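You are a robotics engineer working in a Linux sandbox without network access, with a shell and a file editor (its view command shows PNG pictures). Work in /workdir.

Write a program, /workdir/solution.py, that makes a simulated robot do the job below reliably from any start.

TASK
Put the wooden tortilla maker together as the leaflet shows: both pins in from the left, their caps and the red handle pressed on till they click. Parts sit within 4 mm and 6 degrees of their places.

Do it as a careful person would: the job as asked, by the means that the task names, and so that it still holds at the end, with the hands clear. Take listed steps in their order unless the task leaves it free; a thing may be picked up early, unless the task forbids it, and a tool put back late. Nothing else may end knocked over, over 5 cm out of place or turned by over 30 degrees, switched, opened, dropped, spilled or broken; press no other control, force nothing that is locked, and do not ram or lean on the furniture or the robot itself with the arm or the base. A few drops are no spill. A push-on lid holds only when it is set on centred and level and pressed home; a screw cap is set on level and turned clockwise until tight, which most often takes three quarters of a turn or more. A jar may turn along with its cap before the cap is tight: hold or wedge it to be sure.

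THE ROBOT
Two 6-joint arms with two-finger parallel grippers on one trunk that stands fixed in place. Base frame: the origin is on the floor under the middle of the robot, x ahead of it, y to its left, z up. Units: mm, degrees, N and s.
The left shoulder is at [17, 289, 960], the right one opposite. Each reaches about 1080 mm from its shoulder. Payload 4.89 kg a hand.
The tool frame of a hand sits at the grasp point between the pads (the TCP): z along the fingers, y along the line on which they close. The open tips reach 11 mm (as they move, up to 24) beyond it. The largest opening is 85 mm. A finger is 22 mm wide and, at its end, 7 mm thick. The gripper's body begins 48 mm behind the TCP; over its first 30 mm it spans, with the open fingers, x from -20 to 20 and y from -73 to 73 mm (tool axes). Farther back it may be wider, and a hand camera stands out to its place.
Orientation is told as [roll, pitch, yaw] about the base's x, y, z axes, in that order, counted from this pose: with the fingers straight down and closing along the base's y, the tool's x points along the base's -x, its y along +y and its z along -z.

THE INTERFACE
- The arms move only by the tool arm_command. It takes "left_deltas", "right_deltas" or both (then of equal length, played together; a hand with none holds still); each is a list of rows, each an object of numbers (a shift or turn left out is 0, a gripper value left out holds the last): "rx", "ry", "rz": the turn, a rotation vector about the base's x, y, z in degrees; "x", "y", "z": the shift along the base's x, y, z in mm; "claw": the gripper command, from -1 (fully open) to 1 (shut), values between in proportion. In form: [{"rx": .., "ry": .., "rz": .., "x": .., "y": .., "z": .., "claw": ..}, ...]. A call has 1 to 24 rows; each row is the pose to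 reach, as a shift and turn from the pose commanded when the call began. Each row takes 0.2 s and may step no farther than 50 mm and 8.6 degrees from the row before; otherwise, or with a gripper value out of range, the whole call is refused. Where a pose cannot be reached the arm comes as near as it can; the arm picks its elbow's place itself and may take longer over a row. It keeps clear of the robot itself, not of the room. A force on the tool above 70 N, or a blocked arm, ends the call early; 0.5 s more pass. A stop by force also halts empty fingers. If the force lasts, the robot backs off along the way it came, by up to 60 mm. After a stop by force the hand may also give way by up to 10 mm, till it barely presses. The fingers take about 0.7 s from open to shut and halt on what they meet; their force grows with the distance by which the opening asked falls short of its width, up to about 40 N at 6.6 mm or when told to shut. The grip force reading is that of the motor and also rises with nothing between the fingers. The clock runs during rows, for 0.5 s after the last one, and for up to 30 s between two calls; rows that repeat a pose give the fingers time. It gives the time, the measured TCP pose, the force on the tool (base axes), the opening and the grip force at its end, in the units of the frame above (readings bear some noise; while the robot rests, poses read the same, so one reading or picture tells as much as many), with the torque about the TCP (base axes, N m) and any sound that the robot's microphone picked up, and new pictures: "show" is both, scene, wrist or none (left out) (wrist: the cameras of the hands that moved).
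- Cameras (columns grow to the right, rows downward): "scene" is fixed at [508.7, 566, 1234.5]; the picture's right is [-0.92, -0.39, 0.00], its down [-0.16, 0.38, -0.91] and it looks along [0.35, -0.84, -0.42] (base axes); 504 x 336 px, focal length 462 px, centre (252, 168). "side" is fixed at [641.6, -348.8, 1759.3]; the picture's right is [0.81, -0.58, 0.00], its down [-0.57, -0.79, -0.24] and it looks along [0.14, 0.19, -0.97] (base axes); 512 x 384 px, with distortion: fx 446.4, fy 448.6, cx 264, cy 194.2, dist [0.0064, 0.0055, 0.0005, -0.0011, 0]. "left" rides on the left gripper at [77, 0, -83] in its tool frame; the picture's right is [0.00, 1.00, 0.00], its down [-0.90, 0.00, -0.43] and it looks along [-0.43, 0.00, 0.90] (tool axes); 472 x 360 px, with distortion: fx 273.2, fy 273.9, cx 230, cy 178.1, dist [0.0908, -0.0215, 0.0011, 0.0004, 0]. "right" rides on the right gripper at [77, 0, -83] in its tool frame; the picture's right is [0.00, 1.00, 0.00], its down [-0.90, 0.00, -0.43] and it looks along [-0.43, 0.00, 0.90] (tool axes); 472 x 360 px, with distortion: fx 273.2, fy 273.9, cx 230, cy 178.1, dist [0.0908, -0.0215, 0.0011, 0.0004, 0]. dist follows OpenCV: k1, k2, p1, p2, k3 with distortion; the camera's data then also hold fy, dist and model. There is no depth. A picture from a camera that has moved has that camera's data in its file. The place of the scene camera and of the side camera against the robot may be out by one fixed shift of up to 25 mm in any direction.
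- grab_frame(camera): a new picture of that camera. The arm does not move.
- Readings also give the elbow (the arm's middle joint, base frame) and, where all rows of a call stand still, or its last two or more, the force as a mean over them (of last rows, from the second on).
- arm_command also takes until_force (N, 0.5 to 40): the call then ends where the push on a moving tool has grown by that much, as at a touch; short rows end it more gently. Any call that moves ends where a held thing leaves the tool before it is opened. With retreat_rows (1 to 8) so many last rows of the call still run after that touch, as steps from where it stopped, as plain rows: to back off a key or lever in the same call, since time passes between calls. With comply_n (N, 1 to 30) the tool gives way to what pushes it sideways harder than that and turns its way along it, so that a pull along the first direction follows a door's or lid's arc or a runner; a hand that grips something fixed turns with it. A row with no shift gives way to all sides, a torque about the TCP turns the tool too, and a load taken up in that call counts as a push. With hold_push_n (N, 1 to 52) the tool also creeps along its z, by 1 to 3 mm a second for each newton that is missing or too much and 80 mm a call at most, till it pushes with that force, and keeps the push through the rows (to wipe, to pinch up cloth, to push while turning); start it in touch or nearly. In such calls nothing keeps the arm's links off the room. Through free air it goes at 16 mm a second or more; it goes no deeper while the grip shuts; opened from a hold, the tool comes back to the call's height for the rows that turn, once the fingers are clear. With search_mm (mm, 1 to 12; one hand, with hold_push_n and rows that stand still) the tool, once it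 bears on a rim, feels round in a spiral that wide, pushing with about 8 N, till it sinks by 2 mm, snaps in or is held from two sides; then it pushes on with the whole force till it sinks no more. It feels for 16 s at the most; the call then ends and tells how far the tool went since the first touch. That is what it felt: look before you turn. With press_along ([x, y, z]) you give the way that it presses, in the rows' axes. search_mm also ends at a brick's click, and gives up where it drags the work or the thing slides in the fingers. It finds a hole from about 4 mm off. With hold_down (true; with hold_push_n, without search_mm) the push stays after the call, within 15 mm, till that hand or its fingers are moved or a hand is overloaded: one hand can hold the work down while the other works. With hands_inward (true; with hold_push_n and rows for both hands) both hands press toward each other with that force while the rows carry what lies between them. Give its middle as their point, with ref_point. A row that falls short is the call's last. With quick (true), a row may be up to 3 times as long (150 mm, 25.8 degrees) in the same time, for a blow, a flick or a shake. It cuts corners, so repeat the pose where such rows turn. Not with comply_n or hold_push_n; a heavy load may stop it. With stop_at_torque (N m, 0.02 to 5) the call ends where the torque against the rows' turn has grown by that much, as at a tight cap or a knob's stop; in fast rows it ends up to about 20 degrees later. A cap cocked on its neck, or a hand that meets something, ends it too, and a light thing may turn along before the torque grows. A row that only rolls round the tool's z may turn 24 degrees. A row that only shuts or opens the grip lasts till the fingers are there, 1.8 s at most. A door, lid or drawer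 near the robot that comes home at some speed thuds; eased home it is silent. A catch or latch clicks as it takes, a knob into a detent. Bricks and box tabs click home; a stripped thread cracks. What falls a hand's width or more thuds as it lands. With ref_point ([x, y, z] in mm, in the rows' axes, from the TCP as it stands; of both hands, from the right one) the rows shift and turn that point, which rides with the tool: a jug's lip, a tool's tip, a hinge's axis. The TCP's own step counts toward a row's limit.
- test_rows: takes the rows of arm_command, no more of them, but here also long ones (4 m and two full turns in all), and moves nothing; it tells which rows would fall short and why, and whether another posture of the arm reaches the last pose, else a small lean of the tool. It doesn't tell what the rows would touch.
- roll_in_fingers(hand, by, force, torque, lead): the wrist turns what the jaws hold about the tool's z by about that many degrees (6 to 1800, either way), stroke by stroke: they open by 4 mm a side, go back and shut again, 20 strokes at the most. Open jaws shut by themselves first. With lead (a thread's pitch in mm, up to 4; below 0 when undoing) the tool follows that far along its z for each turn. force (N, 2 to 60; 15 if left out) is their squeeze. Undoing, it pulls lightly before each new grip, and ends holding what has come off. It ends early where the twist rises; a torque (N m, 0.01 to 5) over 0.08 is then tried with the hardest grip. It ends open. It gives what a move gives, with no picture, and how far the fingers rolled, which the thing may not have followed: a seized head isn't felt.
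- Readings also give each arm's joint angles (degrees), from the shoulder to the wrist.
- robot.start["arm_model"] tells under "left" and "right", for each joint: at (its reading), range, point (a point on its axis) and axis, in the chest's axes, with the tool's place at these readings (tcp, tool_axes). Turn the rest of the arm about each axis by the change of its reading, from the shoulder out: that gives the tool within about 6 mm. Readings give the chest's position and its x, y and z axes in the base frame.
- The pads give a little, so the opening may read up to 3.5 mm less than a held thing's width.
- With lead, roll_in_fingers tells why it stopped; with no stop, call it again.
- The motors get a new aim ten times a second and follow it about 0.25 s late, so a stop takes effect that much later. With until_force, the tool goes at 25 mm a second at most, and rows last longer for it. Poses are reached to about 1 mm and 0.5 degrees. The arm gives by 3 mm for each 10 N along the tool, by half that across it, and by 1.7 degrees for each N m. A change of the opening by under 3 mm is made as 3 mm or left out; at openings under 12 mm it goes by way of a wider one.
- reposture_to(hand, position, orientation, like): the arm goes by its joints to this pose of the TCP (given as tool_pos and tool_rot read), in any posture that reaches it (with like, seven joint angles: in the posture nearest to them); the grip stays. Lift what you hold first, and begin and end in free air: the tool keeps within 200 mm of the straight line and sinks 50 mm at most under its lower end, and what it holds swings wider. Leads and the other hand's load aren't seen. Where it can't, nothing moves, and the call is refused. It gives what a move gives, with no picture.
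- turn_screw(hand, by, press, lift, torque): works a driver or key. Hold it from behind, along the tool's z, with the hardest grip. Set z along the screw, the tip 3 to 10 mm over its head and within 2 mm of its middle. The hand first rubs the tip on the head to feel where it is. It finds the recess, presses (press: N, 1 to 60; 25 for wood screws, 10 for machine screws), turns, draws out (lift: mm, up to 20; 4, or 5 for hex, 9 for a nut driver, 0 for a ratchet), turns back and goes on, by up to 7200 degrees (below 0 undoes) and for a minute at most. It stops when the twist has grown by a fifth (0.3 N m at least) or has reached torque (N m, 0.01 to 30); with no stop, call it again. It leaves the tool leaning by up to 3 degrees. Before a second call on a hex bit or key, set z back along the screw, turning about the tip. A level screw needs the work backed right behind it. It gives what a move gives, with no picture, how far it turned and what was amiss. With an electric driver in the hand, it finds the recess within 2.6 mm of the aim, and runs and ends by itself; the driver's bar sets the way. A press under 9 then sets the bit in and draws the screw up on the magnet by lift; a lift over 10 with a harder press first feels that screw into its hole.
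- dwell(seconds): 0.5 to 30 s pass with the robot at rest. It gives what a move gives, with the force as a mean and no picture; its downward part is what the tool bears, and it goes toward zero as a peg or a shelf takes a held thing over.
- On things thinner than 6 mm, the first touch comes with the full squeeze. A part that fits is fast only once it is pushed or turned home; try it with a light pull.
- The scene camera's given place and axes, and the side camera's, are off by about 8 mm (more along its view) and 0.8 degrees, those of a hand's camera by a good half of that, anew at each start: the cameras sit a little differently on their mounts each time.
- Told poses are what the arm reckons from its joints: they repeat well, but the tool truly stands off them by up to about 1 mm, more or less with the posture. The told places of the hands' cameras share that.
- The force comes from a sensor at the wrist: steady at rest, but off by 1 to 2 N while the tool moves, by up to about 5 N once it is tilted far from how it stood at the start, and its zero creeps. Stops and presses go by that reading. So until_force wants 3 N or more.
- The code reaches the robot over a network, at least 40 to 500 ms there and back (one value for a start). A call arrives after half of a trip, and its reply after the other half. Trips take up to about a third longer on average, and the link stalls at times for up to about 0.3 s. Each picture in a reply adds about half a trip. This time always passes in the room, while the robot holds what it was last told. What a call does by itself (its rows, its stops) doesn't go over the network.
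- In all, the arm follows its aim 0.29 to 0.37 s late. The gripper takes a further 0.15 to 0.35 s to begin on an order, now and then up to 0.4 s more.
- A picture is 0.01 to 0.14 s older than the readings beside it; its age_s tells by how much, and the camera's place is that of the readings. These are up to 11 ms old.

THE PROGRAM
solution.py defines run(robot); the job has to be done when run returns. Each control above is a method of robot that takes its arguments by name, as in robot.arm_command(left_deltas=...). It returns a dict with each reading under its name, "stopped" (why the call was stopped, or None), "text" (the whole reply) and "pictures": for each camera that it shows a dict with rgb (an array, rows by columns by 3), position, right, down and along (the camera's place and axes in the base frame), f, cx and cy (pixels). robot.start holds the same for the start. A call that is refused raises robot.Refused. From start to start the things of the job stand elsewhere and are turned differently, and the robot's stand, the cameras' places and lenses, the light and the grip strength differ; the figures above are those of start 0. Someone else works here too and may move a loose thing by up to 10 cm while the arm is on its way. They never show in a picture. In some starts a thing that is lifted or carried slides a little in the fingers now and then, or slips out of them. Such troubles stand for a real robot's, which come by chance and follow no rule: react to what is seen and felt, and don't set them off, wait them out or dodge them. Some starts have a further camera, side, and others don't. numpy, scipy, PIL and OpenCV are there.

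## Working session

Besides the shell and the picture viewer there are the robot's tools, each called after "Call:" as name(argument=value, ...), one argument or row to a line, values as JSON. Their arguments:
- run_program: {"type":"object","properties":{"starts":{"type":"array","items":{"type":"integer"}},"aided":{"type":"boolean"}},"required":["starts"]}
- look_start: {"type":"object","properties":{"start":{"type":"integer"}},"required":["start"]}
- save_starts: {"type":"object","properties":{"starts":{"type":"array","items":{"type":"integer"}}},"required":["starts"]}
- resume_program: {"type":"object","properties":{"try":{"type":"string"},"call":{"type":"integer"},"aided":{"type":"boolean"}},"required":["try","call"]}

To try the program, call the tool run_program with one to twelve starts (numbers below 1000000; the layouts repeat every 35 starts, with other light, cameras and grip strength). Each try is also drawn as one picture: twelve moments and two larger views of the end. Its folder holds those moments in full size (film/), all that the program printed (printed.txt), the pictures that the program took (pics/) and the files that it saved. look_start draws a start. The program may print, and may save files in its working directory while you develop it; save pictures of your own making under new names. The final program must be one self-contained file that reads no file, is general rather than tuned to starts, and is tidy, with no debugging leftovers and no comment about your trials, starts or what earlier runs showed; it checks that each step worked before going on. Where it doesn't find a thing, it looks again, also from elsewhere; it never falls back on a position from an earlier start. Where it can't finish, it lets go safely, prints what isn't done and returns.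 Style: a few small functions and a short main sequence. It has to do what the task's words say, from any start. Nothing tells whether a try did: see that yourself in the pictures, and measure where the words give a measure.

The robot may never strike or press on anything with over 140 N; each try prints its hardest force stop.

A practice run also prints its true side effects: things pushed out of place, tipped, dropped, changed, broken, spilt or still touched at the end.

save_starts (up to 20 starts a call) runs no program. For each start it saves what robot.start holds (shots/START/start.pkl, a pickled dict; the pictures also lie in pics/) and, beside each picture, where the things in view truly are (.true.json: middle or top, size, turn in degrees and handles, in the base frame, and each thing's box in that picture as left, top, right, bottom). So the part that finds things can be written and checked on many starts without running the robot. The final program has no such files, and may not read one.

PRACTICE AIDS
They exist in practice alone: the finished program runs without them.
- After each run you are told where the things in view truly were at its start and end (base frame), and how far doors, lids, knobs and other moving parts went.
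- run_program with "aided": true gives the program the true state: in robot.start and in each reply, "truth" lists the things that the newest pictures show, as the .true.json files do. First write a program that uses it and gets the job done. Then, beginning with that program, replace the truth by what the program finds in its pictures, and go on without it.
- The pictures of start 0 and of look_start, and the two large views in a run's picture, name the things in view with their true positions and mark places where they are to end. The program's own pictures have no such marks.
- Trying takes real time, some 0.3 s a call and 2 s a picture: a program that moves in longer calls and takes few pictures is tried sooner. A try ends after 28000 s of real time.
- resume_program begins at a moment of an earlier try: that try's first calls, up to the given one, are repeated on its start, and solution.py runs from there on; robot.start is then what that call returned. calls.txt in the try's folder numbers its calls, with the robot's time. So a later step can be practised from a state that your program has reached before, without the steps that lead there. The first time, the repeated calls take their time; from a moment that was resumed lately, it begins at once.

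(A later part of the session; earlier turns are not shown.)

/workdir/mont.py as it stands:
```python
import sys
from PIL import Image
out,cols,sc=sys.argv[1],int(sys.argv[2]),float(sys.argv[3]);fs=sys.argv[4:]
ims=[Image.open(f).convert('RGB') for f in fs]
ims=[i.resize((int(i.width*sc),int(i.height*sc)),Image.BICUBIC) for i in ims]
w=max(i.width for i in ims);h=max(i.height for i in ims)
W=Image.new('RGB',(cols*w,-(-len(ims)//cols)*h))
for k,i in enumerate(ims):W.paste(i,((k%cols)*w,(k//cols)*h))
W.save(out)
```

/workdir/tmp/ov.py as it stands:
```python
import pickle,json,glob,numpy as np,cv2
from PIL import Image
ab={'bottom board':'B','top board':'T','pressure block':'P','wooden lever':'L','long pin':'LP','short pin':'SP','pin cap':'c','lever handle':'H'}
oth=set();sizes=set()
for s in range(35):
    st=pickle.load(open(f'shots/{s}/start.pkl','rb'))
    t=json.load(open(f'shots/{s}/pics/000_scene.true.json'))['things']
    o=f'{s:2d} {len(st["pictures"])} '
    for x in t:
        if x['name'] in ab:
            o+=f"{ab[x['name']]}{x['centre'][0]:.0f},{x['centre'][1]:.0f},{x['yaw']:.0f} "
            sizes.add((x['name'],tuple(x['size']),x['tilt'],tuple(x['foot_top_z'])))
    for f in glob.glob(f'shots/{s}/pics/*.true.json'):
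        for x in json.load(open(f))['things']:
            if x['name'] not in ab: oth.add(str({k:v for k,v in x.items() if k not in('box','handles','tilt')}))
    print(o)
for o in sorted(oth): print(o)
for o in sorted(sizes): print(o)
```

Call:
run_program(
  starts=[0],
  aided=true,
)

```text
start 0: the program ran to its end; ended at 219 s after 136 calls; force stops 0; side effects: none; picture: runs/005_start0/film.png
truly, at the start (base frame, mm): bottom board middle [907.0, -231.0, 788.0], turned -82.0 degrees; top board middle [945.0, 0.0, 757.0], turned -111.0 degrees; pressure block middle [751.0, 58.0, 751.0], turned -45.0 degrees; wooden lever middle [922.0, -361.0, 752.0], turned -90.0 degrees; long pin middle [727.0, -134.0, 747.0], turned 73.0 degrees; short pin middle [914.0, -451.0, 747.0], turned 87.0 degrees; pin cap middle [689.0, -284.0, 749.0], turned 159.0 degrees; pin cap middle [993.0, -467.0, 749.0], turned -175.0 degrees; lever handle middle [729.0, -420.0, 754.0], turned -163.0 degrees; red tape gun middle [866.0, 214.0, 769.0], turned 10.0 degrees
truly, at the end (base frame, mm): bottom board middle [907.0, -231.0, 788.0], turned -82.0 degrees; top board middle [945.0, 0.0, 757.0], turned -111.0 degrees; pressure block middle [751.0, 58.0, 751.0], turned -45.0 degrees; wooden lever middle [922.0, -361.0, 752.0], turned -90.0 degrees; long pin middle [727.0, -134.0, 747.0], turned 73.0 degrees; short pin middle [914.0, -451.0, 747.0], turned 87.0 degrees; pin cap middle [689.0, -284.0, 749.0], turned 159.0 degrees; pin cap middle [993.0, -467.0, 749.0], turned -175.0 degrees; lever handle middle [729.0, -420.0, 754.0], turned -163.0 degrees; red tape gun middle [866.0, 214.0, 769.0], turned 10.0 degrees; brown carton right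 bottom flap middle [746.0, 405.0, 744.0], turned to -0.0 degrees (shut 90.0, open 0.0); brown carton back bottom flap middle [742.0, 443.0, 751.0], turned to 0.0 degrees (shut 90.0, open 0.0)
truly, parts that move: brown carton right bottom flap turns from 90 (shut) to 0 (open) degrees: -0 at the start, -0 to -0 on the way, -0 at the end; brown carton back bottom flap turns from 90 (shut) to 0 (open) degrees: 0 at the start, 0 to 0 on the way, 0 at the end; brown carton right wall turns from 90 (shut) to 0 (open) degrees: 2 at the start, 2 to 2 on the way, 2 at the end; brown carton right top flap turns from 90 (shut) to 0 (open) degrees: -0 at the start, -0 to -0 on the way, -0 at the end; brown carton back wall turns from 90 (shut) to 0 (open) degrees: 178 at the start, 178 to 178 on the way, 178 at the end; brown carton back top flap turns from 90 (shut) to 0 (open) degrees: 0 at the start, 0 to 0 on the way, 0 at the end
0 cap [ 694. -270.  801.]
1 cap [ 689. -283.  796.]
2 cap [ 720. -296.  782.]
3 han [ 722. -398.  812.]
4 han [ 734. -437.  813.]
5 han [ 760. -411.  797.]
6 lp [ 757. -143.  810.]
7 lp [ 725. -211.  789.]
8 lp [770. -66. 789.]
9 sp [ 933. -452.  789.]
10 lev [ 922. -391.  865.]
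11 lev [ 829. -361.  806.]
12 lev [ 830. -368.  814.]
13 lev [ 969. -398.  837.]
14 bot [ 880. -235.  963.]
15 bot [ 926. -367.  908.]
16 bot [ 759. -252.  895.]
17 bot [ 860. -102.  908.]
18 bot [ 837. -241.  845.]
19 bot [ 825. -356.  830.]
20 bot [ 975. -223.  887.]
21 bot [ 960. -261.  880.]
22 blk [759.  66. 812.]
23 blk [738.  45. 810.]
24 top [867. -29. 888.]
25 top [847.  38. 872.]
26 top [844.  -1. 836.]
27 top unreachable
```

```bash
cd /workdir; cat > montp.py <<'E'
import sys,pickle,cv2,numpy as np
from PIL import Image
out,cols,sc=sys.argv[1],int(sys.argv[2]),float(sys.argv[3]);crop=eval(sys.argv[4]);fs=sys.argv[5:]
ims=[]
for f in fs:
    r=pickle.load(open(f,'rb'));p=list(r['pictures'].values())[0] if 'pictures' in r else r
    a=p['rgb']
    if crop: a=a[crop[1]:crop[3],crop[0]:crop[2]]
    a=cv2.resize(a,None,fx=sc,fy=sc,interpolation=cv2.INTER_CUBIC)
    cv2.putText(a,f.split('/')[-1][:-4],(3,14),0,.5,(255,255,0))
    ims.append(Image.fromarray(a))
w=max(i.width for i in ims);h=max(i.height for i in ims)
W=Image.new('RGB',(cols*w,-(-len(ims)//cols)*h))
for k,i in enumerate(ims):W.paste(i,((k%cols)*w,(k//cols)*h))
W.save(out)
E
python3 montp.py tmp/a.png 4 1 None runs/005_start0/v0*.pkl runs/005_start0/v1[01]*.pkl;python3 montp.py tmp/b.png 4 1 None runs/005_start0/v1[2-9]*.pkl runs/005_start0/v2*.pkl
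```

```text
(no output)
```

View /workdir/tmp/a.png

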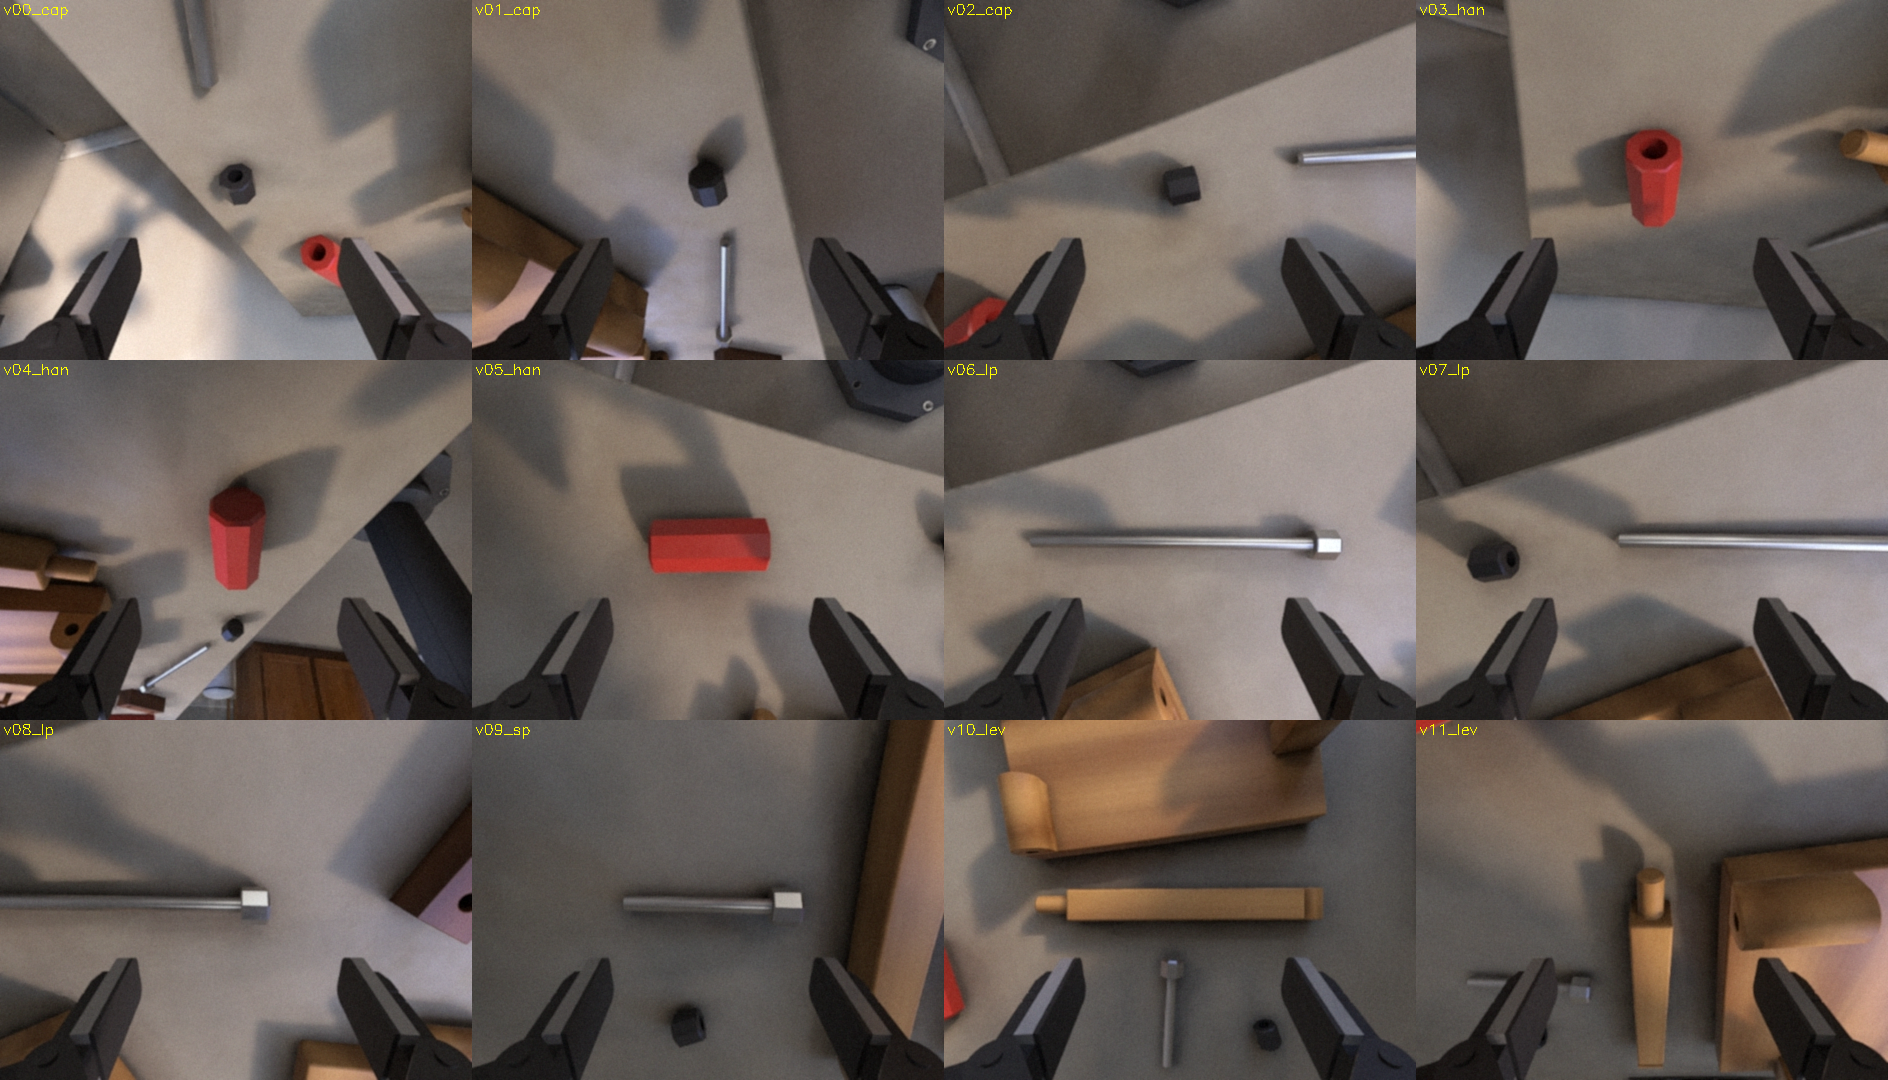

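View /workdir/tmp/b.png

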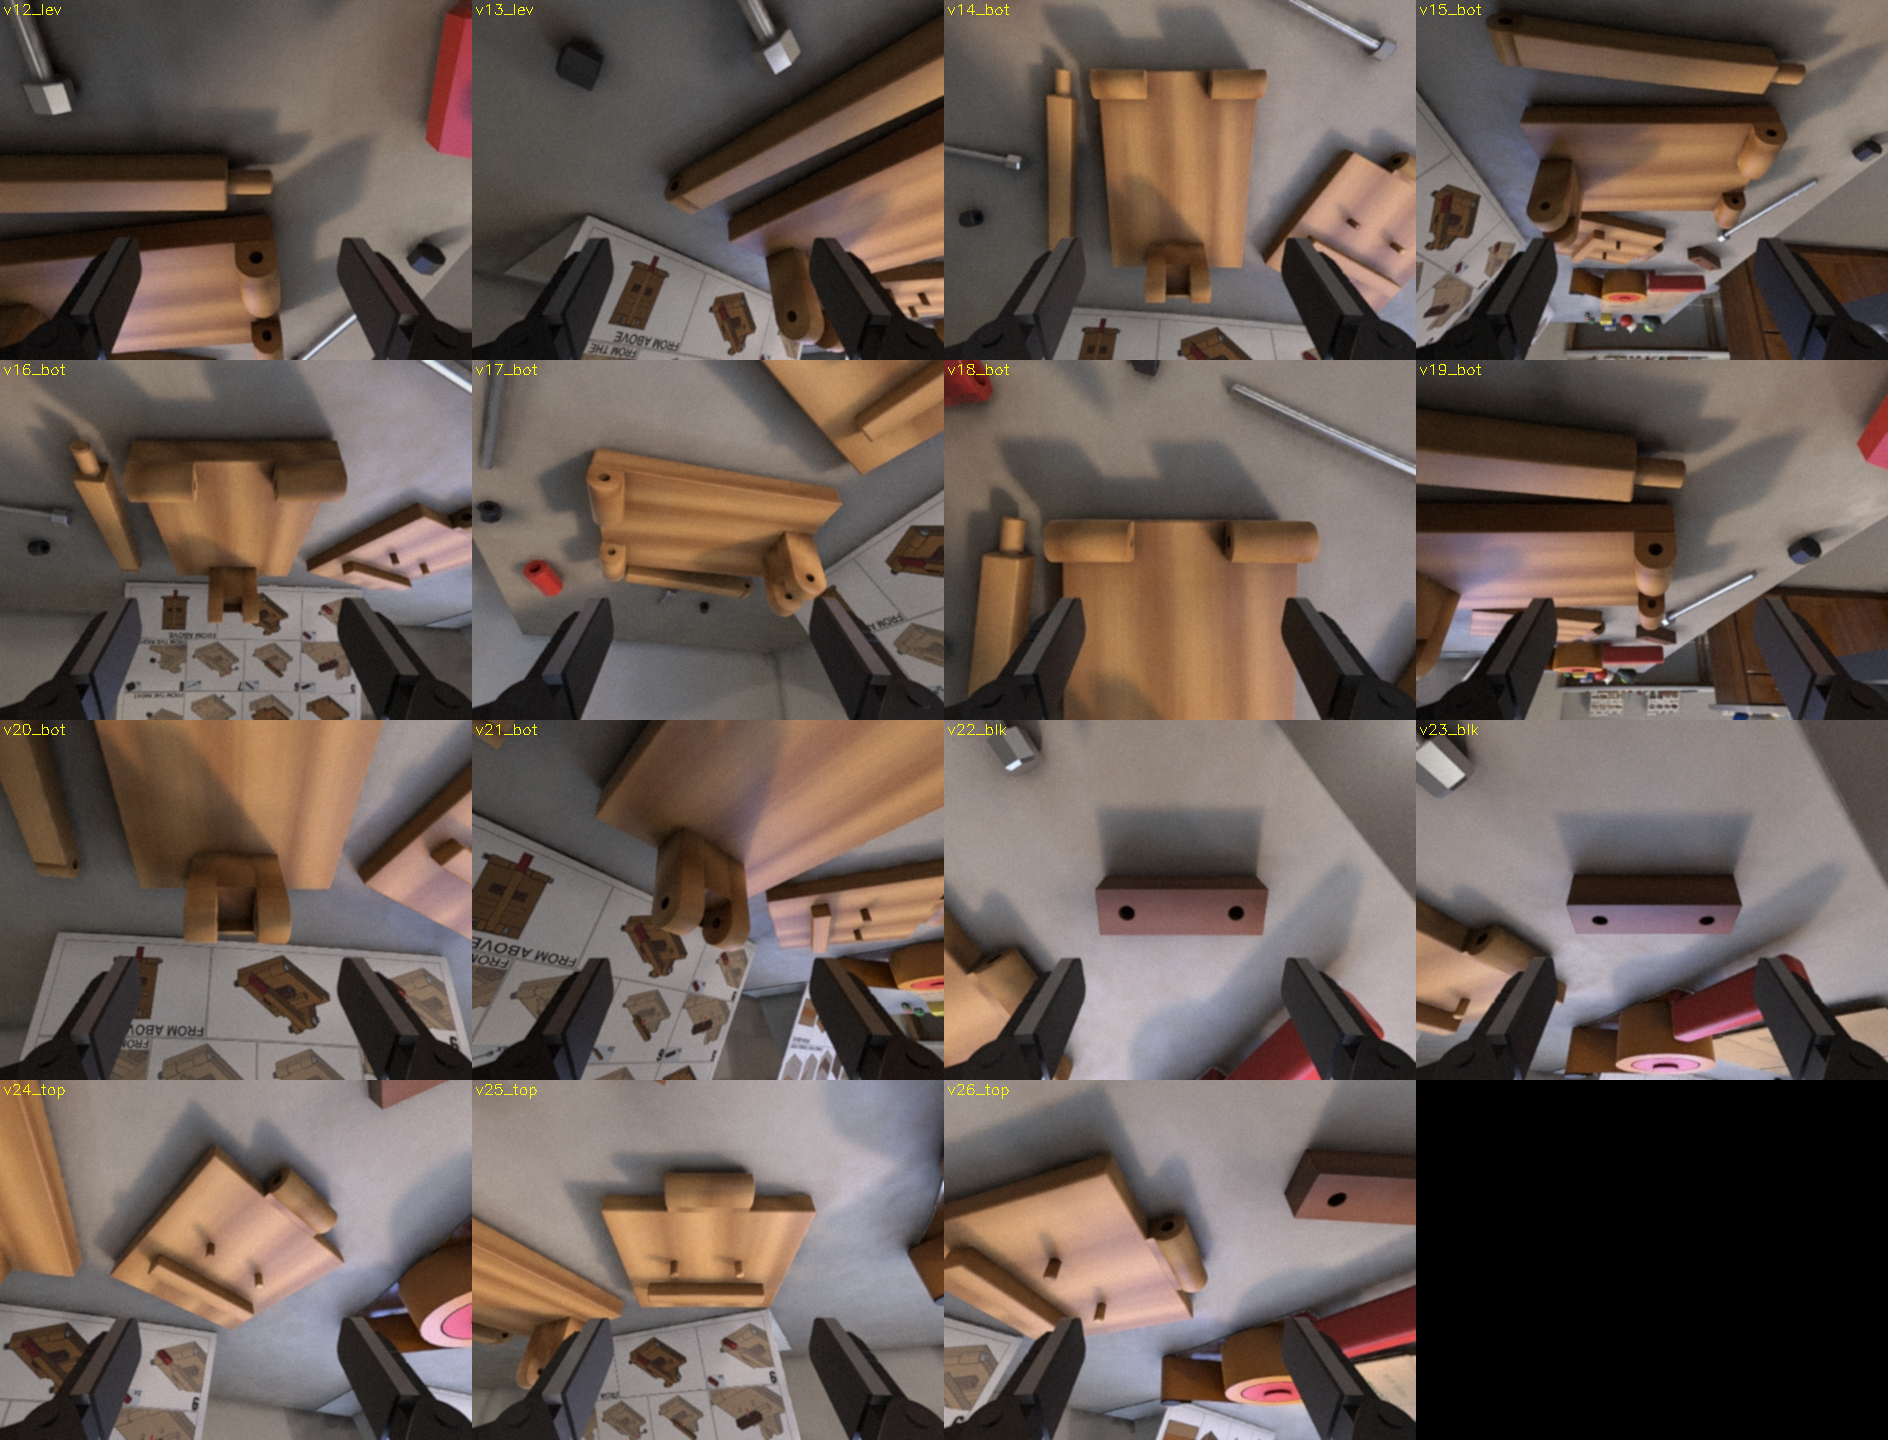

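```bash
cd /workdir; cat > zoom.py <<'E'
import sys,pickle,cv2,numpy as np
from PIL import Image
# zoom.py out cols size  file:u:v:half ...
out,cols,sz=sys.argv[1],int(sys.argv[2]),int(sys.argv[3])
ims=[]
for a in sys.argv[4:]:
    f,u,v,h=a.split(':');u,v,h=int(u),int(v),int(h)
    if f.endswith('png'): im=np.array(Image.open(f).convert('RGB'))
    else:
        r=pickle.load(open(f,'rb'));im=(list(r['pictures'].values())[0] if 'pictures' in r else r)['rgb']
    c=cv2.getRectSubPix(im,(2*h,2*h),(u-.5,v-.5)).astype(float)
    c=(np.clip(c/np.percentile(c,99),0,1)**.7*255).astype(np.uint8)
    ims.append(Image.fromarray(cv2.resize(c,(sz,sz),interpolation=cv2.INTER_CUBIC)))
W=Image.new('RGB',(cols*sz,-(-len(ims)//cols)*sz))
for k,i in enumerate(ims):W.paste(i,((k%cols)*sz,(k//cols)*sz))
W.save(out)
E
d=runs/005_start0; python3 zoom.py tmp/a.png 4 420 $d/v20_bot.pkl:237:180:60 $d/v21_bot.pkl:230:170:65 $d/v14_bot.pkl:235:272:40 $d/v17_bot.pkl:320:215:50 $d/v10_lev.pkl:360:185:30 $d/v13_lev.pkl:215:185:35 $d/v15_bot.pkl:100:35:35 $d/v19_bot.pkl:240:190:50 $d/v26_top.pkl:230:165:55 $d/v00_cap.pkl:237:185:25 $d/v03_han.pkl:238:155:35 $d/v07_lp.pkl:215:180:20
```

```text
(no output)
```

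View /workdir/tmp/a.png

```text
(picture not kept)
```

```bash
cd /workdir
cat > tmp/bp.py <<'E'
import pickle,numpy as np,cv2,glob
def load(k): return pickle.load(open(glob.glob(f'runs/005_start0/v{k:02d}*.pkl')[0],'rb'))['pictures']['right']
def ray(c,u,v):
    K=np.array([[c['f'],0,c['cx']],[0,c['fy'],c['cy']],[0,0,1]])
    x,y=cv2.undistortPoints(np.array([[[u,v]]],float),K,c['dist'])[0,0]
    return c['along']+c['right']*x+c['down']*y
def loc(k,u,v,fr,ax,val):
    c=load(k);a=np.radians(fr[2]);R=np.array([[np.cos(a),-np.sin(a),0],[np.sin(a),np.cos(a),0],[0,0,1]])
    o=R.T@(c['position']-[fr[0],fr[1],740]);d=R.T@ray(c,u,v)
    return (o+d*(val-o[ax])/d[ax]).round(1)
B=(907,-231,8);T=(945,0,-21);Lv=(922,-361,0)
print('corners',loc(20,141,167,B,2,20),loc(20,331,168,B,2,20),loc(15,106,123,B,1,-80),loc(15,113,108,B,1,-80))
print('khole',loc(19,239.5,189.5,B,1,-80),loc(19,257,171,B,1,-80),loc(19,256,146,B,1,-80),loc(19,219,171,B,1,-80),loc(19,240,208,B,1,-80))
print('kn',loc(18,101,180,B,2,44),loc(18,182,180,B,2,44),loc(18,294,180,B,2,44),loc(18,375,180,B,2,44))
print('fork',[loc(20,u,205,B,2,95) for u in (184,217,257,291)])
print('fhole',loc(21,193,183,B,1,-30),loc(21,211,108,B,1,-30),loc(17,338,217,B,1,30),loc(17,313,172,B,1,30),loc(17,340,174,B,1,30))
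print('top',[loc(25,u,v,T,2,20) for u,v in((130,131),(343,130),(166,227),(297,227))])
print('bar',[loc(25,u,v,T,2,35) for u,v in((176,215),(291,215),(178,221))],loc(25,177,204,T,2,20))
print('dow',[loc(25,u,v,T,2,20) for u,v in((202,183),(266,183))],'kn',[loc(25,u,118,T,2,22) for u in(193,282)])
print('lev',[loc(10,u,184,Lv,2,z) for u,z in((92,18),(124,24),(361,24),(379,17))])
print('blk',[loc(22,u,v,(751,58,45),2,23) for u,v in((182,193),(292,193),(152,168),(324,169))])
E
python3 tmp/bp.py
```

```text
corners [119.4 -77.9  20. ] [120.2  86.1  20. ] [104.2 -80.   30.1] [102.7 -80.   11.5]
khole [-103.9  -80.    41.1] [-114.8  -80.    28.5] [-115.2  -80.     9.7] [-91.7 -80.   28.3] [-103.9  -80.    52.8]
kn [-97.6 -76.5  44. ] [-97.6 -28.7  44. ] [-97.7  39.   44. ] [-97.8  86.4  44. ]
fork [array([ 89.5, -28.2,  95. ]), array([89.5, -8.8, 95. ]), array([89.5, 14.8, 95. ]), array([89.3, 34.7, 95. ])]
fhole [ 90.5 -30.   83.5] [ 75.5 -30.   32.9] [98.7 30.  81.3] [83.1 30.  30.7] [114.1  30.   28.7]
top [array([-65.5, -74. ,  20. ]), array([-66.4,  82.6,  20. ]), array([ 99.2, -79.1,  20. ]), array([98.7, 82. , 20. ])]
bar [array([ 39. , -55.5,  35. ]), array([38.6, 62.1, 35. ]), array([ 52.6, -55.6,  35. ])] [ 42.7 -56.8  20. ]
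dow [array([  2.9, -26.9,  20. ]), array([ 2.8, 34. , 20. ])] kn [array([-80.5, -25.9,  22. ]), array([-80.4,  36. ,  22. ])]
lev [array([-106.5,   -4. ,   18. ]), array([-80.1,  -3.7,  24. ]), array([96.9, -3.4, 24. ]), array([113.4,  -3.7,  17. ])]
blk [array([  4. , -26.2,  23. ]), array([ 4.2, 34. , 23. ]), array([-10.6, -40.9,  23. ]), array([-9.6, 49.5, 23. ])]
```

```bash
cd /workdir; mkdir -p src; cat > src/10_geom.py <<'E'
import cv2
import numpy as np
from scipy.spatial.transform import Rotation


# ---------------------------------------------------------------- poses

def pose(x=0.0, y=0.0, z=0.0, roll=0.0, pitch=0.0, yaw=0.0):
    T = np.eye(4)
    T[:3, 3] = x, y, z
    if roll or pitch or yaw:
        T[:3, :3] = Rotation.from_euler("xyz", [roll, pitch, yaw], degrees=True).as_matrix()
    return T


def twist(v):
    """The pose of a shift (mm) and a rotation vector (degrees)."""
    T = pose(*v[:3])
    T[:3, :3] = cv2.Rodrigues(np.radians(np.asarray(v[3:], float)))[0]
    return T


def inverse(T):
    I = np.eye(4)
    I[:3, :3] = T[:3, :3].T
    I[:3, 3] = -T[:3, 3] @ T[:3, :3]
    return I


def apply(T, points):
    return np.asarray(points, float) @ T[:3, :3].T + T[:3, 3]


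def turn_between(A, B):
    return Rotation.from_matrix(B[:3, :3] @ A[:3, :3].T).as_rotvec(degrees=True)


def heading(T):
    return float(np.degrees(np.arctan2(T[1, 0], T[0, 0])))


def norm(v):
    return np.linalg.norm(v, axis=-1)


def unit(v):
    return v / np.maximum(norm(v), 1e-9)[..., None]


def wrap(angle):
    return (angle + 180) % 360 - 180


# ---------------------------------------------------------------- shapes

class Prism:
    """A convex outline drawn out along one axis."""

    def __init__(self, axis, low, high, outline):
        n = len(outline)
        a, b = (np.insert(np.array(outline, float), axis, end, axis=1) for end in sorted((low, high)))
        along = np.tile(np.eye(3)[axis], (n, 1))
        side = unit(np.cross(np.roll(a, -1, 0) - a, along))
        side *= np.sign(side[0] @ (a[0] - a.mean(0)))
        self.corners = np.r_[a, b]
        self.normals = np.r_[side, -along[:1], along[:1]]
        self.offsets = (self.corners @ self.normals.T).max(0)
        self.edges = np.r_[np.stack([a, np.roll(a, -1, 0), side, -along], 1),
                           np.stack([b, np.roll(b, -1, 0), side, along], 1),
                           np.stack([a, b, side, np.roll(side, 1, 0)], 1)]

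    def clearance(self, points):
        return (points @ self.normals.T - self.offsets).max(-1)

    def hides(self, points, eye):
        gap = points @ self.normals.T - self.offsets + 0.15
        rate = (eye - points) @ self.normals.T
        t = -gap / np.where(abs(rate) < 1e-9, 1e-9, rate)
        return np.where(rate <= -1e-9, t, 0).max(1) < np.where(rate > -1e-9, t, 1).min(1)


def box(x0, x1, y0, y1, z0, z1):
    return Prism(2, z0, z1, [(x0, y0), (x1, y0), (x1, y1), (x0, y1)])


def ring(u, v, radius, sides=24, start=0.0):
    angles = np.radians(start + np.arange(sides) * 360 / sides)
    return np.c_[u + radius * np.cos(angles), v + radius * np.sin(angles)]


def arch(y0, y1, x, z, radius, foot):
    return Prism(1, y0, y1, [(x + radius, foot), *ring(x, z, radius)[:13], (x - radius, foot)])


def rim(axis, at, facing, u, v, radius):
    """The edges of a hole's mouth."""
    a = np.insert(ring(u, v, radius * 1.035, 12), axis, at, axis=1)
    normal = np.tile(np.eye(3)[axis] * facing, (12, 1))
    return np.stack([a, np.roll(a, -1, 0), normal, normal], 1)


class Shape:
    """A part as a union of prisms, with sample points on the edges that a camera can see."""

    def __init__(self, prisms, rims=(), spacing=4.0):
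        self.prisms = prisms
        self.edges = np.concatenate([p.edges for p in prisms] + list(rims))
        counts = np.maximum(1, np.round(norm(self.edges[:, 1] - self.edges[:, 0]) / spacing)).astype(int)
        index = np.repeat(np.arange(len(counts)), counts)
        share = np.concatenate([(np.arange(n) + 0.5) / n for n in counts])[:, None]
        a, b, n1, n2 = self.edges[index].transpose(1, 0, 2)
        points = a + (b - a) * share
        bend = (n1 * n2).sum(1)
        is_rim = bend > 0.9999
        keep = is_rim | (self.clearance(points + 0.2 * (n1 + n2)) > 0)
        for u, v in ((n1, n2), (n2, n1)):
            keep &= (bend > 0.8) | (self.clearance(points + 0.4 * u - 0.1 * v) > 0)
        self.index, self.share = index[keep], share[keep]
        self.points, self.tangents, self.n1, self.n2 = points[keep], unit(b - a)[keep], n1[keep], n2[keep]
        self.sharp, self.is_rim = (is_rim | (bend < 0.8))[keep], is_rim[keep]

    def clearance(self, points):
        return np.min([p.clearance(points) for p in self.prisms], axis=0)

    def hides(self, points, eye):
        return np.any([p.hides(points, eye) for p in self.prisms], axis=0)

    def seen_from(self, eye):
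        sight = eye - self.points
        front1, front2 = (sight * self.n1).sum(1) > 0, (sight * self.n2).sum(1) > 0
        index = np.flatnonzero((front1 != front2) | (self.sharp & front1))
        return index[~self.hides(self.points[index], eye)]
E
cat > tmp/dims.py <<'E'
import pickle,glob,sys
exec(open('src/10_geom.py').read())
GAM=float(sys.argv[1]) if len(sys.argv)>1 else 1.
D=dict(
 bottom=dict(t=20,kx=-101,kz=32,kr=12,ky=33,fx=95,fz=78,fr=17,fi=12.5,fo=31,seat=64,wall=108,wtop=80,hr=4.5,w=80,l=113),
 top=dict(x0=16,x1=177,w=80,t=20,kz=12,kr=12,ky=31,neck=18,dx=85,dy=30,dr=4,dt=35,b0=122,b1=138,by=58,bt=35,hr=4.5),
 block=dict(l=46,w=14,h=23,dy=30,hr=4.5),
 lever=dict(r=12,w=12,b0=-6,b1=-188,e=-212,tr=7,hr=4.5),
 long=dict(l=171,h=15,r=4,hr=9),short=dict(l=75,h=15,r=4,hr=9),
 cap=dict(l=8.5,r=9,hr=4.5),handle=dict(l=31,r=14,hr=7.5))
def build(n,d):
    g=type('o',(),d)
    if n=='bottom':
        P=[box(-g.l,g.l,-g.w,g.w,0,g.t),box(g.fx-g.fr,g.fx+g.fr,-g.fi,g.fi,g.t,g.seat),box(g.wall,g.fx+g.fr,-g.fi,g.fi,g.seat,g.wtop)];H=[]
        for s in(1,-1):
            P+=[arch(s*g.ky,s*g.w,g.kx,g.kz,g.kr,g.t),arch(s*g.fi,s*g.fo,g.fx,g.fz,g.fr,g.t)]
            H+=[rim(1,s*g.w,s,g.kx,g.kz,g.hr),rim(1,s*g.ky,-s,g.kx,g.kz,g.hr),rim(1,s*g.fo,s,g.fx,g.fz,g.hr),rim(1,s*g.fi,-s,g.fx,g.fz,g.hr)]
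    if n=='top':
        P=[box(g.x0,g.x1,-g.w,g.w,0,g.t),Prism(1,-g.ky,g.ky,ring(0,g.kz,g.kr)),box(6,g.x0,-g.ky,g.ky,0,g.neck),box(g.b0,g.b1,-g.by,g.by,g.t,g.bt)]+[Prism(2,g.t,g.dt,ring(g.dx,s*g.dy,g.dr,12)) for s in(1,-1)]
        H=[rim(1,s*g.ky,s,0,g.kz,g.hr) for s in(1,-1)]
    if n=='block':P=[box(-g.w,g.w,-g.l,g.l,0,g.h)];H=[rim(2,g.h,1,0,s*g.dy,g.hr) for s in(1,-1)]
    if n=='lever':P=[Prism(1,-g.w,g.w,ring(0,0,g.r)),box(g.b1,g.b0,-g.w,g.w,-12,12),Prism(0,g.e,g.b1,ring(0,0,g.tr))];H=[rim(1,s*g.w,s,0,0,g.hr) for s in(1,-1)]
    if n in('long','short'):P=[Prism(0,0,g.l,ring(0,0,g.r)),Prism(0,-g.h,0,ring(0,0,g.hr,6))];H=[]
    if n in('cap','handle'):P=[Prism(0,-g.l,g.l,ring(0,0,g.r/np.cos(np.pi/8),8,22.5))];H=[rim(0,g.l,1,0,0,g.hr)]
    return P,H
def edges(n,d):
    P,H=build(n,d);return np.concatenate([p.edges for p in P]+H)
T=dict(bottom=pose(907,-231,740,yaw=8),top=pose(945,0,740,yaw=-21)@pose(-82.5),block=pose(751,58,740,yaw=45),lever=pose(922,-361,752)@pose(100),
 long=pose(727,-134,747,0,2,-107)@pose(-78),short=pose(914,-451,747,0,4,-93)@pose(-30),cap=pose(689,-284,749,yaw=69),handle=pose(729,-420,754,yaw=107))
T0={k:v.copy() for k,v in T.items()}
V=[]
for f in sorted(glob.glob('runs/005_start0/v*.pkl')):
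    c=pickle.load(open(f,'rb'))['pictures']['right'];C=np.eye(4);u,_,vt=np.linalg.svd(np.c_[c['right'],c['down'],c['along']]);C[:3,:3]=u@vt;C[:3,3]=c['position'];c['T']=C
    c['im']=cv2.GaussianBlur(c['rgb'].astype(np.float32),(0,0),.6);V.append(c)
mask=np.zeros((360,472),np.uint8)
cv2.fillPoly(mask,[np.array([(110,232),(144,232),(148,272),(105,360),(-5,360),(20,315),(55,300)]),np.array([(332,232),(368,232),(420,295),(472,325),(472,360),(375,360),(330,275)])],1)
def proj(c,P,m):
    q=apply(inverse(c['T']@twist(m[:6])),P);z=np.maximum(q[:,2],1);x,y=q[:,0]/z,q[:,1]/z;r=np.minimum(x*x+y*y,2);k=c['dist'];g=1+k[0]*r+k[1]*r*r
    s=1+m[6]/100
    return np.c_[s*c['f']*(x*g+2*k[2]*x*y+k[3]*(r+2*x*x))+c['cx'],s*c['fy']*(y*g+k[2]*(r+2*y*y)+2*k[3]*x*y)+c['cy']]
def measure(c,uv,n,R):
    s=np.arange(-R-2,R+2.01,.5);t=np.c_[-n[:,1],n[:,0]];pr=0
    for k in(-1.5,0,1.5):
        g=(uv[:,None]+n[:,None]*s[:,None]+t[:,None]*k).astype(np.float32);pr=pr+cv2.remap(c['im'],g[...,0],g[...,1],cv2.INTER_LINEAR,borderMode=cv2.BORDER_REPLICATE)/3
    mm=pr.mean((1,2),keepdims=True)+5;pr=(pr/mm)**GAM*mm/GAM
    G=norm(pr[:,3:]-pr[:,:-3]);s=(s[3:]+s[:-3])/2
    pk=(G[:,1:-1]>=G[:,2:])&(G[:,1:-1]>G[:,:-2]);sc=pk*G[:,1:-1]*np.exp(-(s[1:-1]/R)**2)
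    j=sc.argmax(1)+1;i=np.arange(len(j));a,b,d=G[i,j-1],G[i,j],G[i,j+1]
    return s[j]+.25*(a-d)/np.minimum(a-2*b+d,-1e-6),np.clip((b-3)/12,0,1)*(sc.max(1)>0)
m=np.zeros(7)
for it,R in enumerate([14,12,10,8,6,6,5,4,4,3,3,2,2,2,2]):
    S={n:Shape(*build(n,D[n]),spacing=2.5) for n in D}
    par=[('m',None,i) for i in range(7 if it>8 else 6)]
    if it>2:par+=[('T',n,i) for n in T for i in((0,1,5) if n not in('long','short') else range(6))]
    if it>2:par+=[('D',n,k) for n in D for k in D[n]]
    dE={(n,k):(edges(n,{**D[n],k:D[n][k]+.01})-S[n].edges) for t,n,k in par if t=='D'}
    JJ=[];rr=[];ww=[];vv=[];ov=[]
    for vi,c in enumerate(V):
        eye=(c['T']@twist(m[:6]))[:3,3];o=cv2.resize(c['rgb'],None,fx=3,fy=3,interpolation=cv2.INTER_CUBIC)
        for n in S:
            s=S[n];ix=s.seen_from(apply(inverse(T[n]),eye));P=apply(T[n],s.points[ix]);ok=np.ones(len(P),bool)
            for o2 in S:
                if o2!=n:ok&=~S[o2].hides(apply(inverse(T[o2]),P),apply(inverse(T[o2]),eye))
            uv=proj(c,P,m);ok&=(uv>4).all(1)&(uv<[467,355]).all(1);ok[ok]&=mask[uv[ok,1].astype(int),uv[ok,0].astype(int)]==0
            ix,P,uv=ix[ok],P[ok],uv[ok]
            if len(ix)<5:continue
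            t=unit(proj(c,P+.1*s.tangents[ix]@T[n][:3,:3].T,m)-uv);nn=np.c_[-t[:,1],t[:,0]]
            r,w=measure(c,uv,nn,R);J=np.zeros((len(r),len(par)))
            w=w*np.where(P[:,2]<741.5,.2,1)
            if n in('long','short'):w*=.2
            for j,(ty,pn,k) in enumerate(par):
                if ty=='m':u2=proj(c,P,m+.01*np.eye(7)[k])
                elif pn!=n:continue
                elif ty=='T':u2=proj(c,apply(T[n]@twist(.01*np.eye(6)[k]),s.points[ix]),m)
                else:
                    e=dE[n,k][s.index[ix]];u2=proj(c,apply(T[n],s.points[ix]+e[:,0]+(e[:,1]-e[:,0])*s.share[ix]),m)
                J[:,j]=((u2-uv)*nn).sum(1)*100
            JJ.append(J);rr.append(r);ww.append(w);vv.append(np.full(len(r),vi))
            for p in uv:cv2.circle(o,tuple(np.round(p*3+1).astype(int)),1,(0,255,255),-1)
        ov.append(o)
    J,r,w,vv=map(np.concatenate,(JJ,rr,ww,vv));x=np.zeros(len(par))
    for _ in range(5):
        W=w/(1+((r-J@x)/(R*.2))**2);x=np.linalg.solve(J.T@(J*W[:,None])+np.eye(len(par))*1,J.T@(W*r))
    for v,(ty,n,k) in zip(x,par):
        if ty=='m':m[k]+=v
        elif ty=='T':T[n]=T[n]@twist(v*np.eye(6)[k])
        else:D[n][k]+=v
print(R,np.median(abs(r[w>.5])),m.round(2))
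print([round(float(np.median(abs(r[(w>.5)&(vv==i)]))),2) for i in range(len(V))])
for n in D:
    print(n,{k:round(float(v),1) for k,v in D[n].items()},(inverse(T0[n])@T[n])[:3,3].round(1),turn_between(np.eye(4),inverse(T0[n])@T[n]).round(1))
for i,o in enumerate(ov):cv2.imwrite(f'tmp/ov{i:02d}.png',o[...,::-1])
E
time python3 tmp/dims.py 2.2;  python3 tmp/dims.py 1
```

```text
2 0.3092734180390835 [-3.81 -2.73 -1.39  0.11  0.02  0.09  0.05]
[0.33, 0.31, 0.67, 0.32, 0.4, 0.23, 0.69, 0.38, 0.29, 0.31, 0.33, 0.37, 0.24, 0.33, 0.26, 0.29, 0.35, 0.36, 0.58, 0.35, 0.32, 0.25, 0.19, 0.27, 0.25, 0.28, 0.21]
bottom {'t': 24.7, 'kx': -99.9, 'kz': 36.9, 'kr': 13.1, 'ky': 31.6, 'fx': 94.1, 'fz': 79.3, 'fr': 15.9, 'fi': 12.9, 'fo': 31.8, 'seat': 67.2, 'wall': 109.8, 'wtop': 76.3, 'hr': 4.3, 'w': 79.2, 'l': 112.1} [ 0.4 -0.1  0. ] [ 0.   0.  -0.4]
top {'x0': 14.5, 'x1': 175.9, 'w': 78.8, 't': 18.8, 'kz': 11.8, 'kr': 11.7, 'ky': 30.0, 'neck': 19.0, 'dx': 80.0, 'dy': 30.0, 'dr': 4.1, 'dt': 33.5, 'b0': 117.2, 'b1': 133.1, 'by': 59.7, 'bt': 34.2, 'hr': 4.4} [-0.2  1.2  0. ] [ 0.   0.  -0.5]
block {'l': 46.1, 'w': 13.7, 'h': 22.9, 'dy': 30.0, 'hr': 4.6} [0.7 0.  0. ] [ 0.   0.  -0.3]
lever {'r': 11.6, 'w': 11.2, 'b0': -7.5, 'b1': -185.0, 'e': -210.9, 'tr': 6.8, 'hr': 4.2} [0.2 0.9 0. ] [0.  0.  0.5]
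long {'l': 171.3, 'h': 11.9, 'r': 1.8, 'hr': 8.8} [-1.8 -0.1 -0.2] [-4.9 -0.5 -0.7]
short {'l': 75.3, 'h': 12.8, 'r': 1.7, 'hr': 7.7} [-2.1 -0.4  0.4] [-8.  -0.6 -1. ]
cap {'l': 7.2, 'r': 9.1, 'hr': 9.3} [ 0.5 -0.5  0. ] [ 0.   0.  13.1]
handle {'l': 29.8, 'r': 13.9, 'hr': 7.0} [ 0.9 -0.6  0. ] [0.  0.  0.8]
2 0.28949175775051117 [-3.8  -2.68 -1.39  0.11  0.02  0.11  0.05]
[0.38, 0.34, 0.65, 0.3, 0.32, 0.24, 0.43, 0.57, 0.35, 0.51, 0.33, 0.48, 0.26, 0.24, 0.22, 0.24, 0.32, 0.32, 0.58, 0.36, 0.26, 0.25, 0.14, 0.2, 0.22, 0.37, 0.23]
bottom {'t': 24.7, 'kx': -99.8, 'kz': 37.1, 'kr': 12.9, 'ky': 31.4, 'fx': 94.1, 'fz': 79.6, 'fr': 15.7, 'fi': 12.5, 'fo': 31.7, 'seat': 67.1, 'wall': 109.5, 'wtop': 76.5, 'hr': 3.8, 'w': 79.5, 'l': 112.2} [ 0.3 -0.2  0. ] [ 0.   0.  -0.4]
top {'x0': 14.2, 'x1': 176.4, 'w': 79.1, 't': 18.6, 'kz': 11.7, 'kr': 11.7, 'ky': 30.2, 'neck': 18.6, 'dx': 83.6, 'dy': 29.9, 'dr': 0.0, 'dt': 31.5, 'b0': 116.7, 'b1': 133.3, 'by': 58.7, 'bt': 34.0, 'hr': 3.9} [-0.1  1.3  0. ] [ 0.   0.  -0.5]
block {'l': 45.9, 'w': 13.7, 'h': 22.7, 'dy': 30.0, 'hr': 4.1} [0.8 0.  0. ] [ 0.   0.  -0.4]
lever {'r': 11.2, 'w': 11.4, 'b0': -7.4, 'b1': -185.6, 'e': -211.2, 'tr': 6.9, 'hr': 3.6} [0.3 0.8 0. ] [0.  0.  0.4]
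long {'l': 171.3, 'h': 12.1, 'r': 2.1, 'hr': 8.7} [-1.7 -0.  -0.3] [-4.7 -0.5 -0.8]
short {'l': 74.9, 'h': 13.6, 'r': 1.9, 'hr': 8.0} [-1.7 -0.5  0.3] [-7.9 -0.7 -1.1]
cap {'l': 7.2, 'r': 8.9, 'hr': 3.8} [ 0.5 -0.5  0. ] [ 0.   0.  12.6]
handle {'l': 29.6, 'r': 14.0, 'hr': 6.5} [ 0.6 -0.6  0. ] [0.  0.  0.8]
real	0m12.879s
user	0m14.513s
sys	0m0.532s
```

```bash
cd /workdir; python3 zoom.py tmp/a.png 3 620 tmp/ov18.png:710:600:450 tmp/ov21.png:690:500:260 tmp/ov19.png:700:520:300 tmp/ov26.png:520:520:340 tmp/ov25.png:700:500:350 tmp/ov10.png:700:500:460
```

```text
(no output)
```

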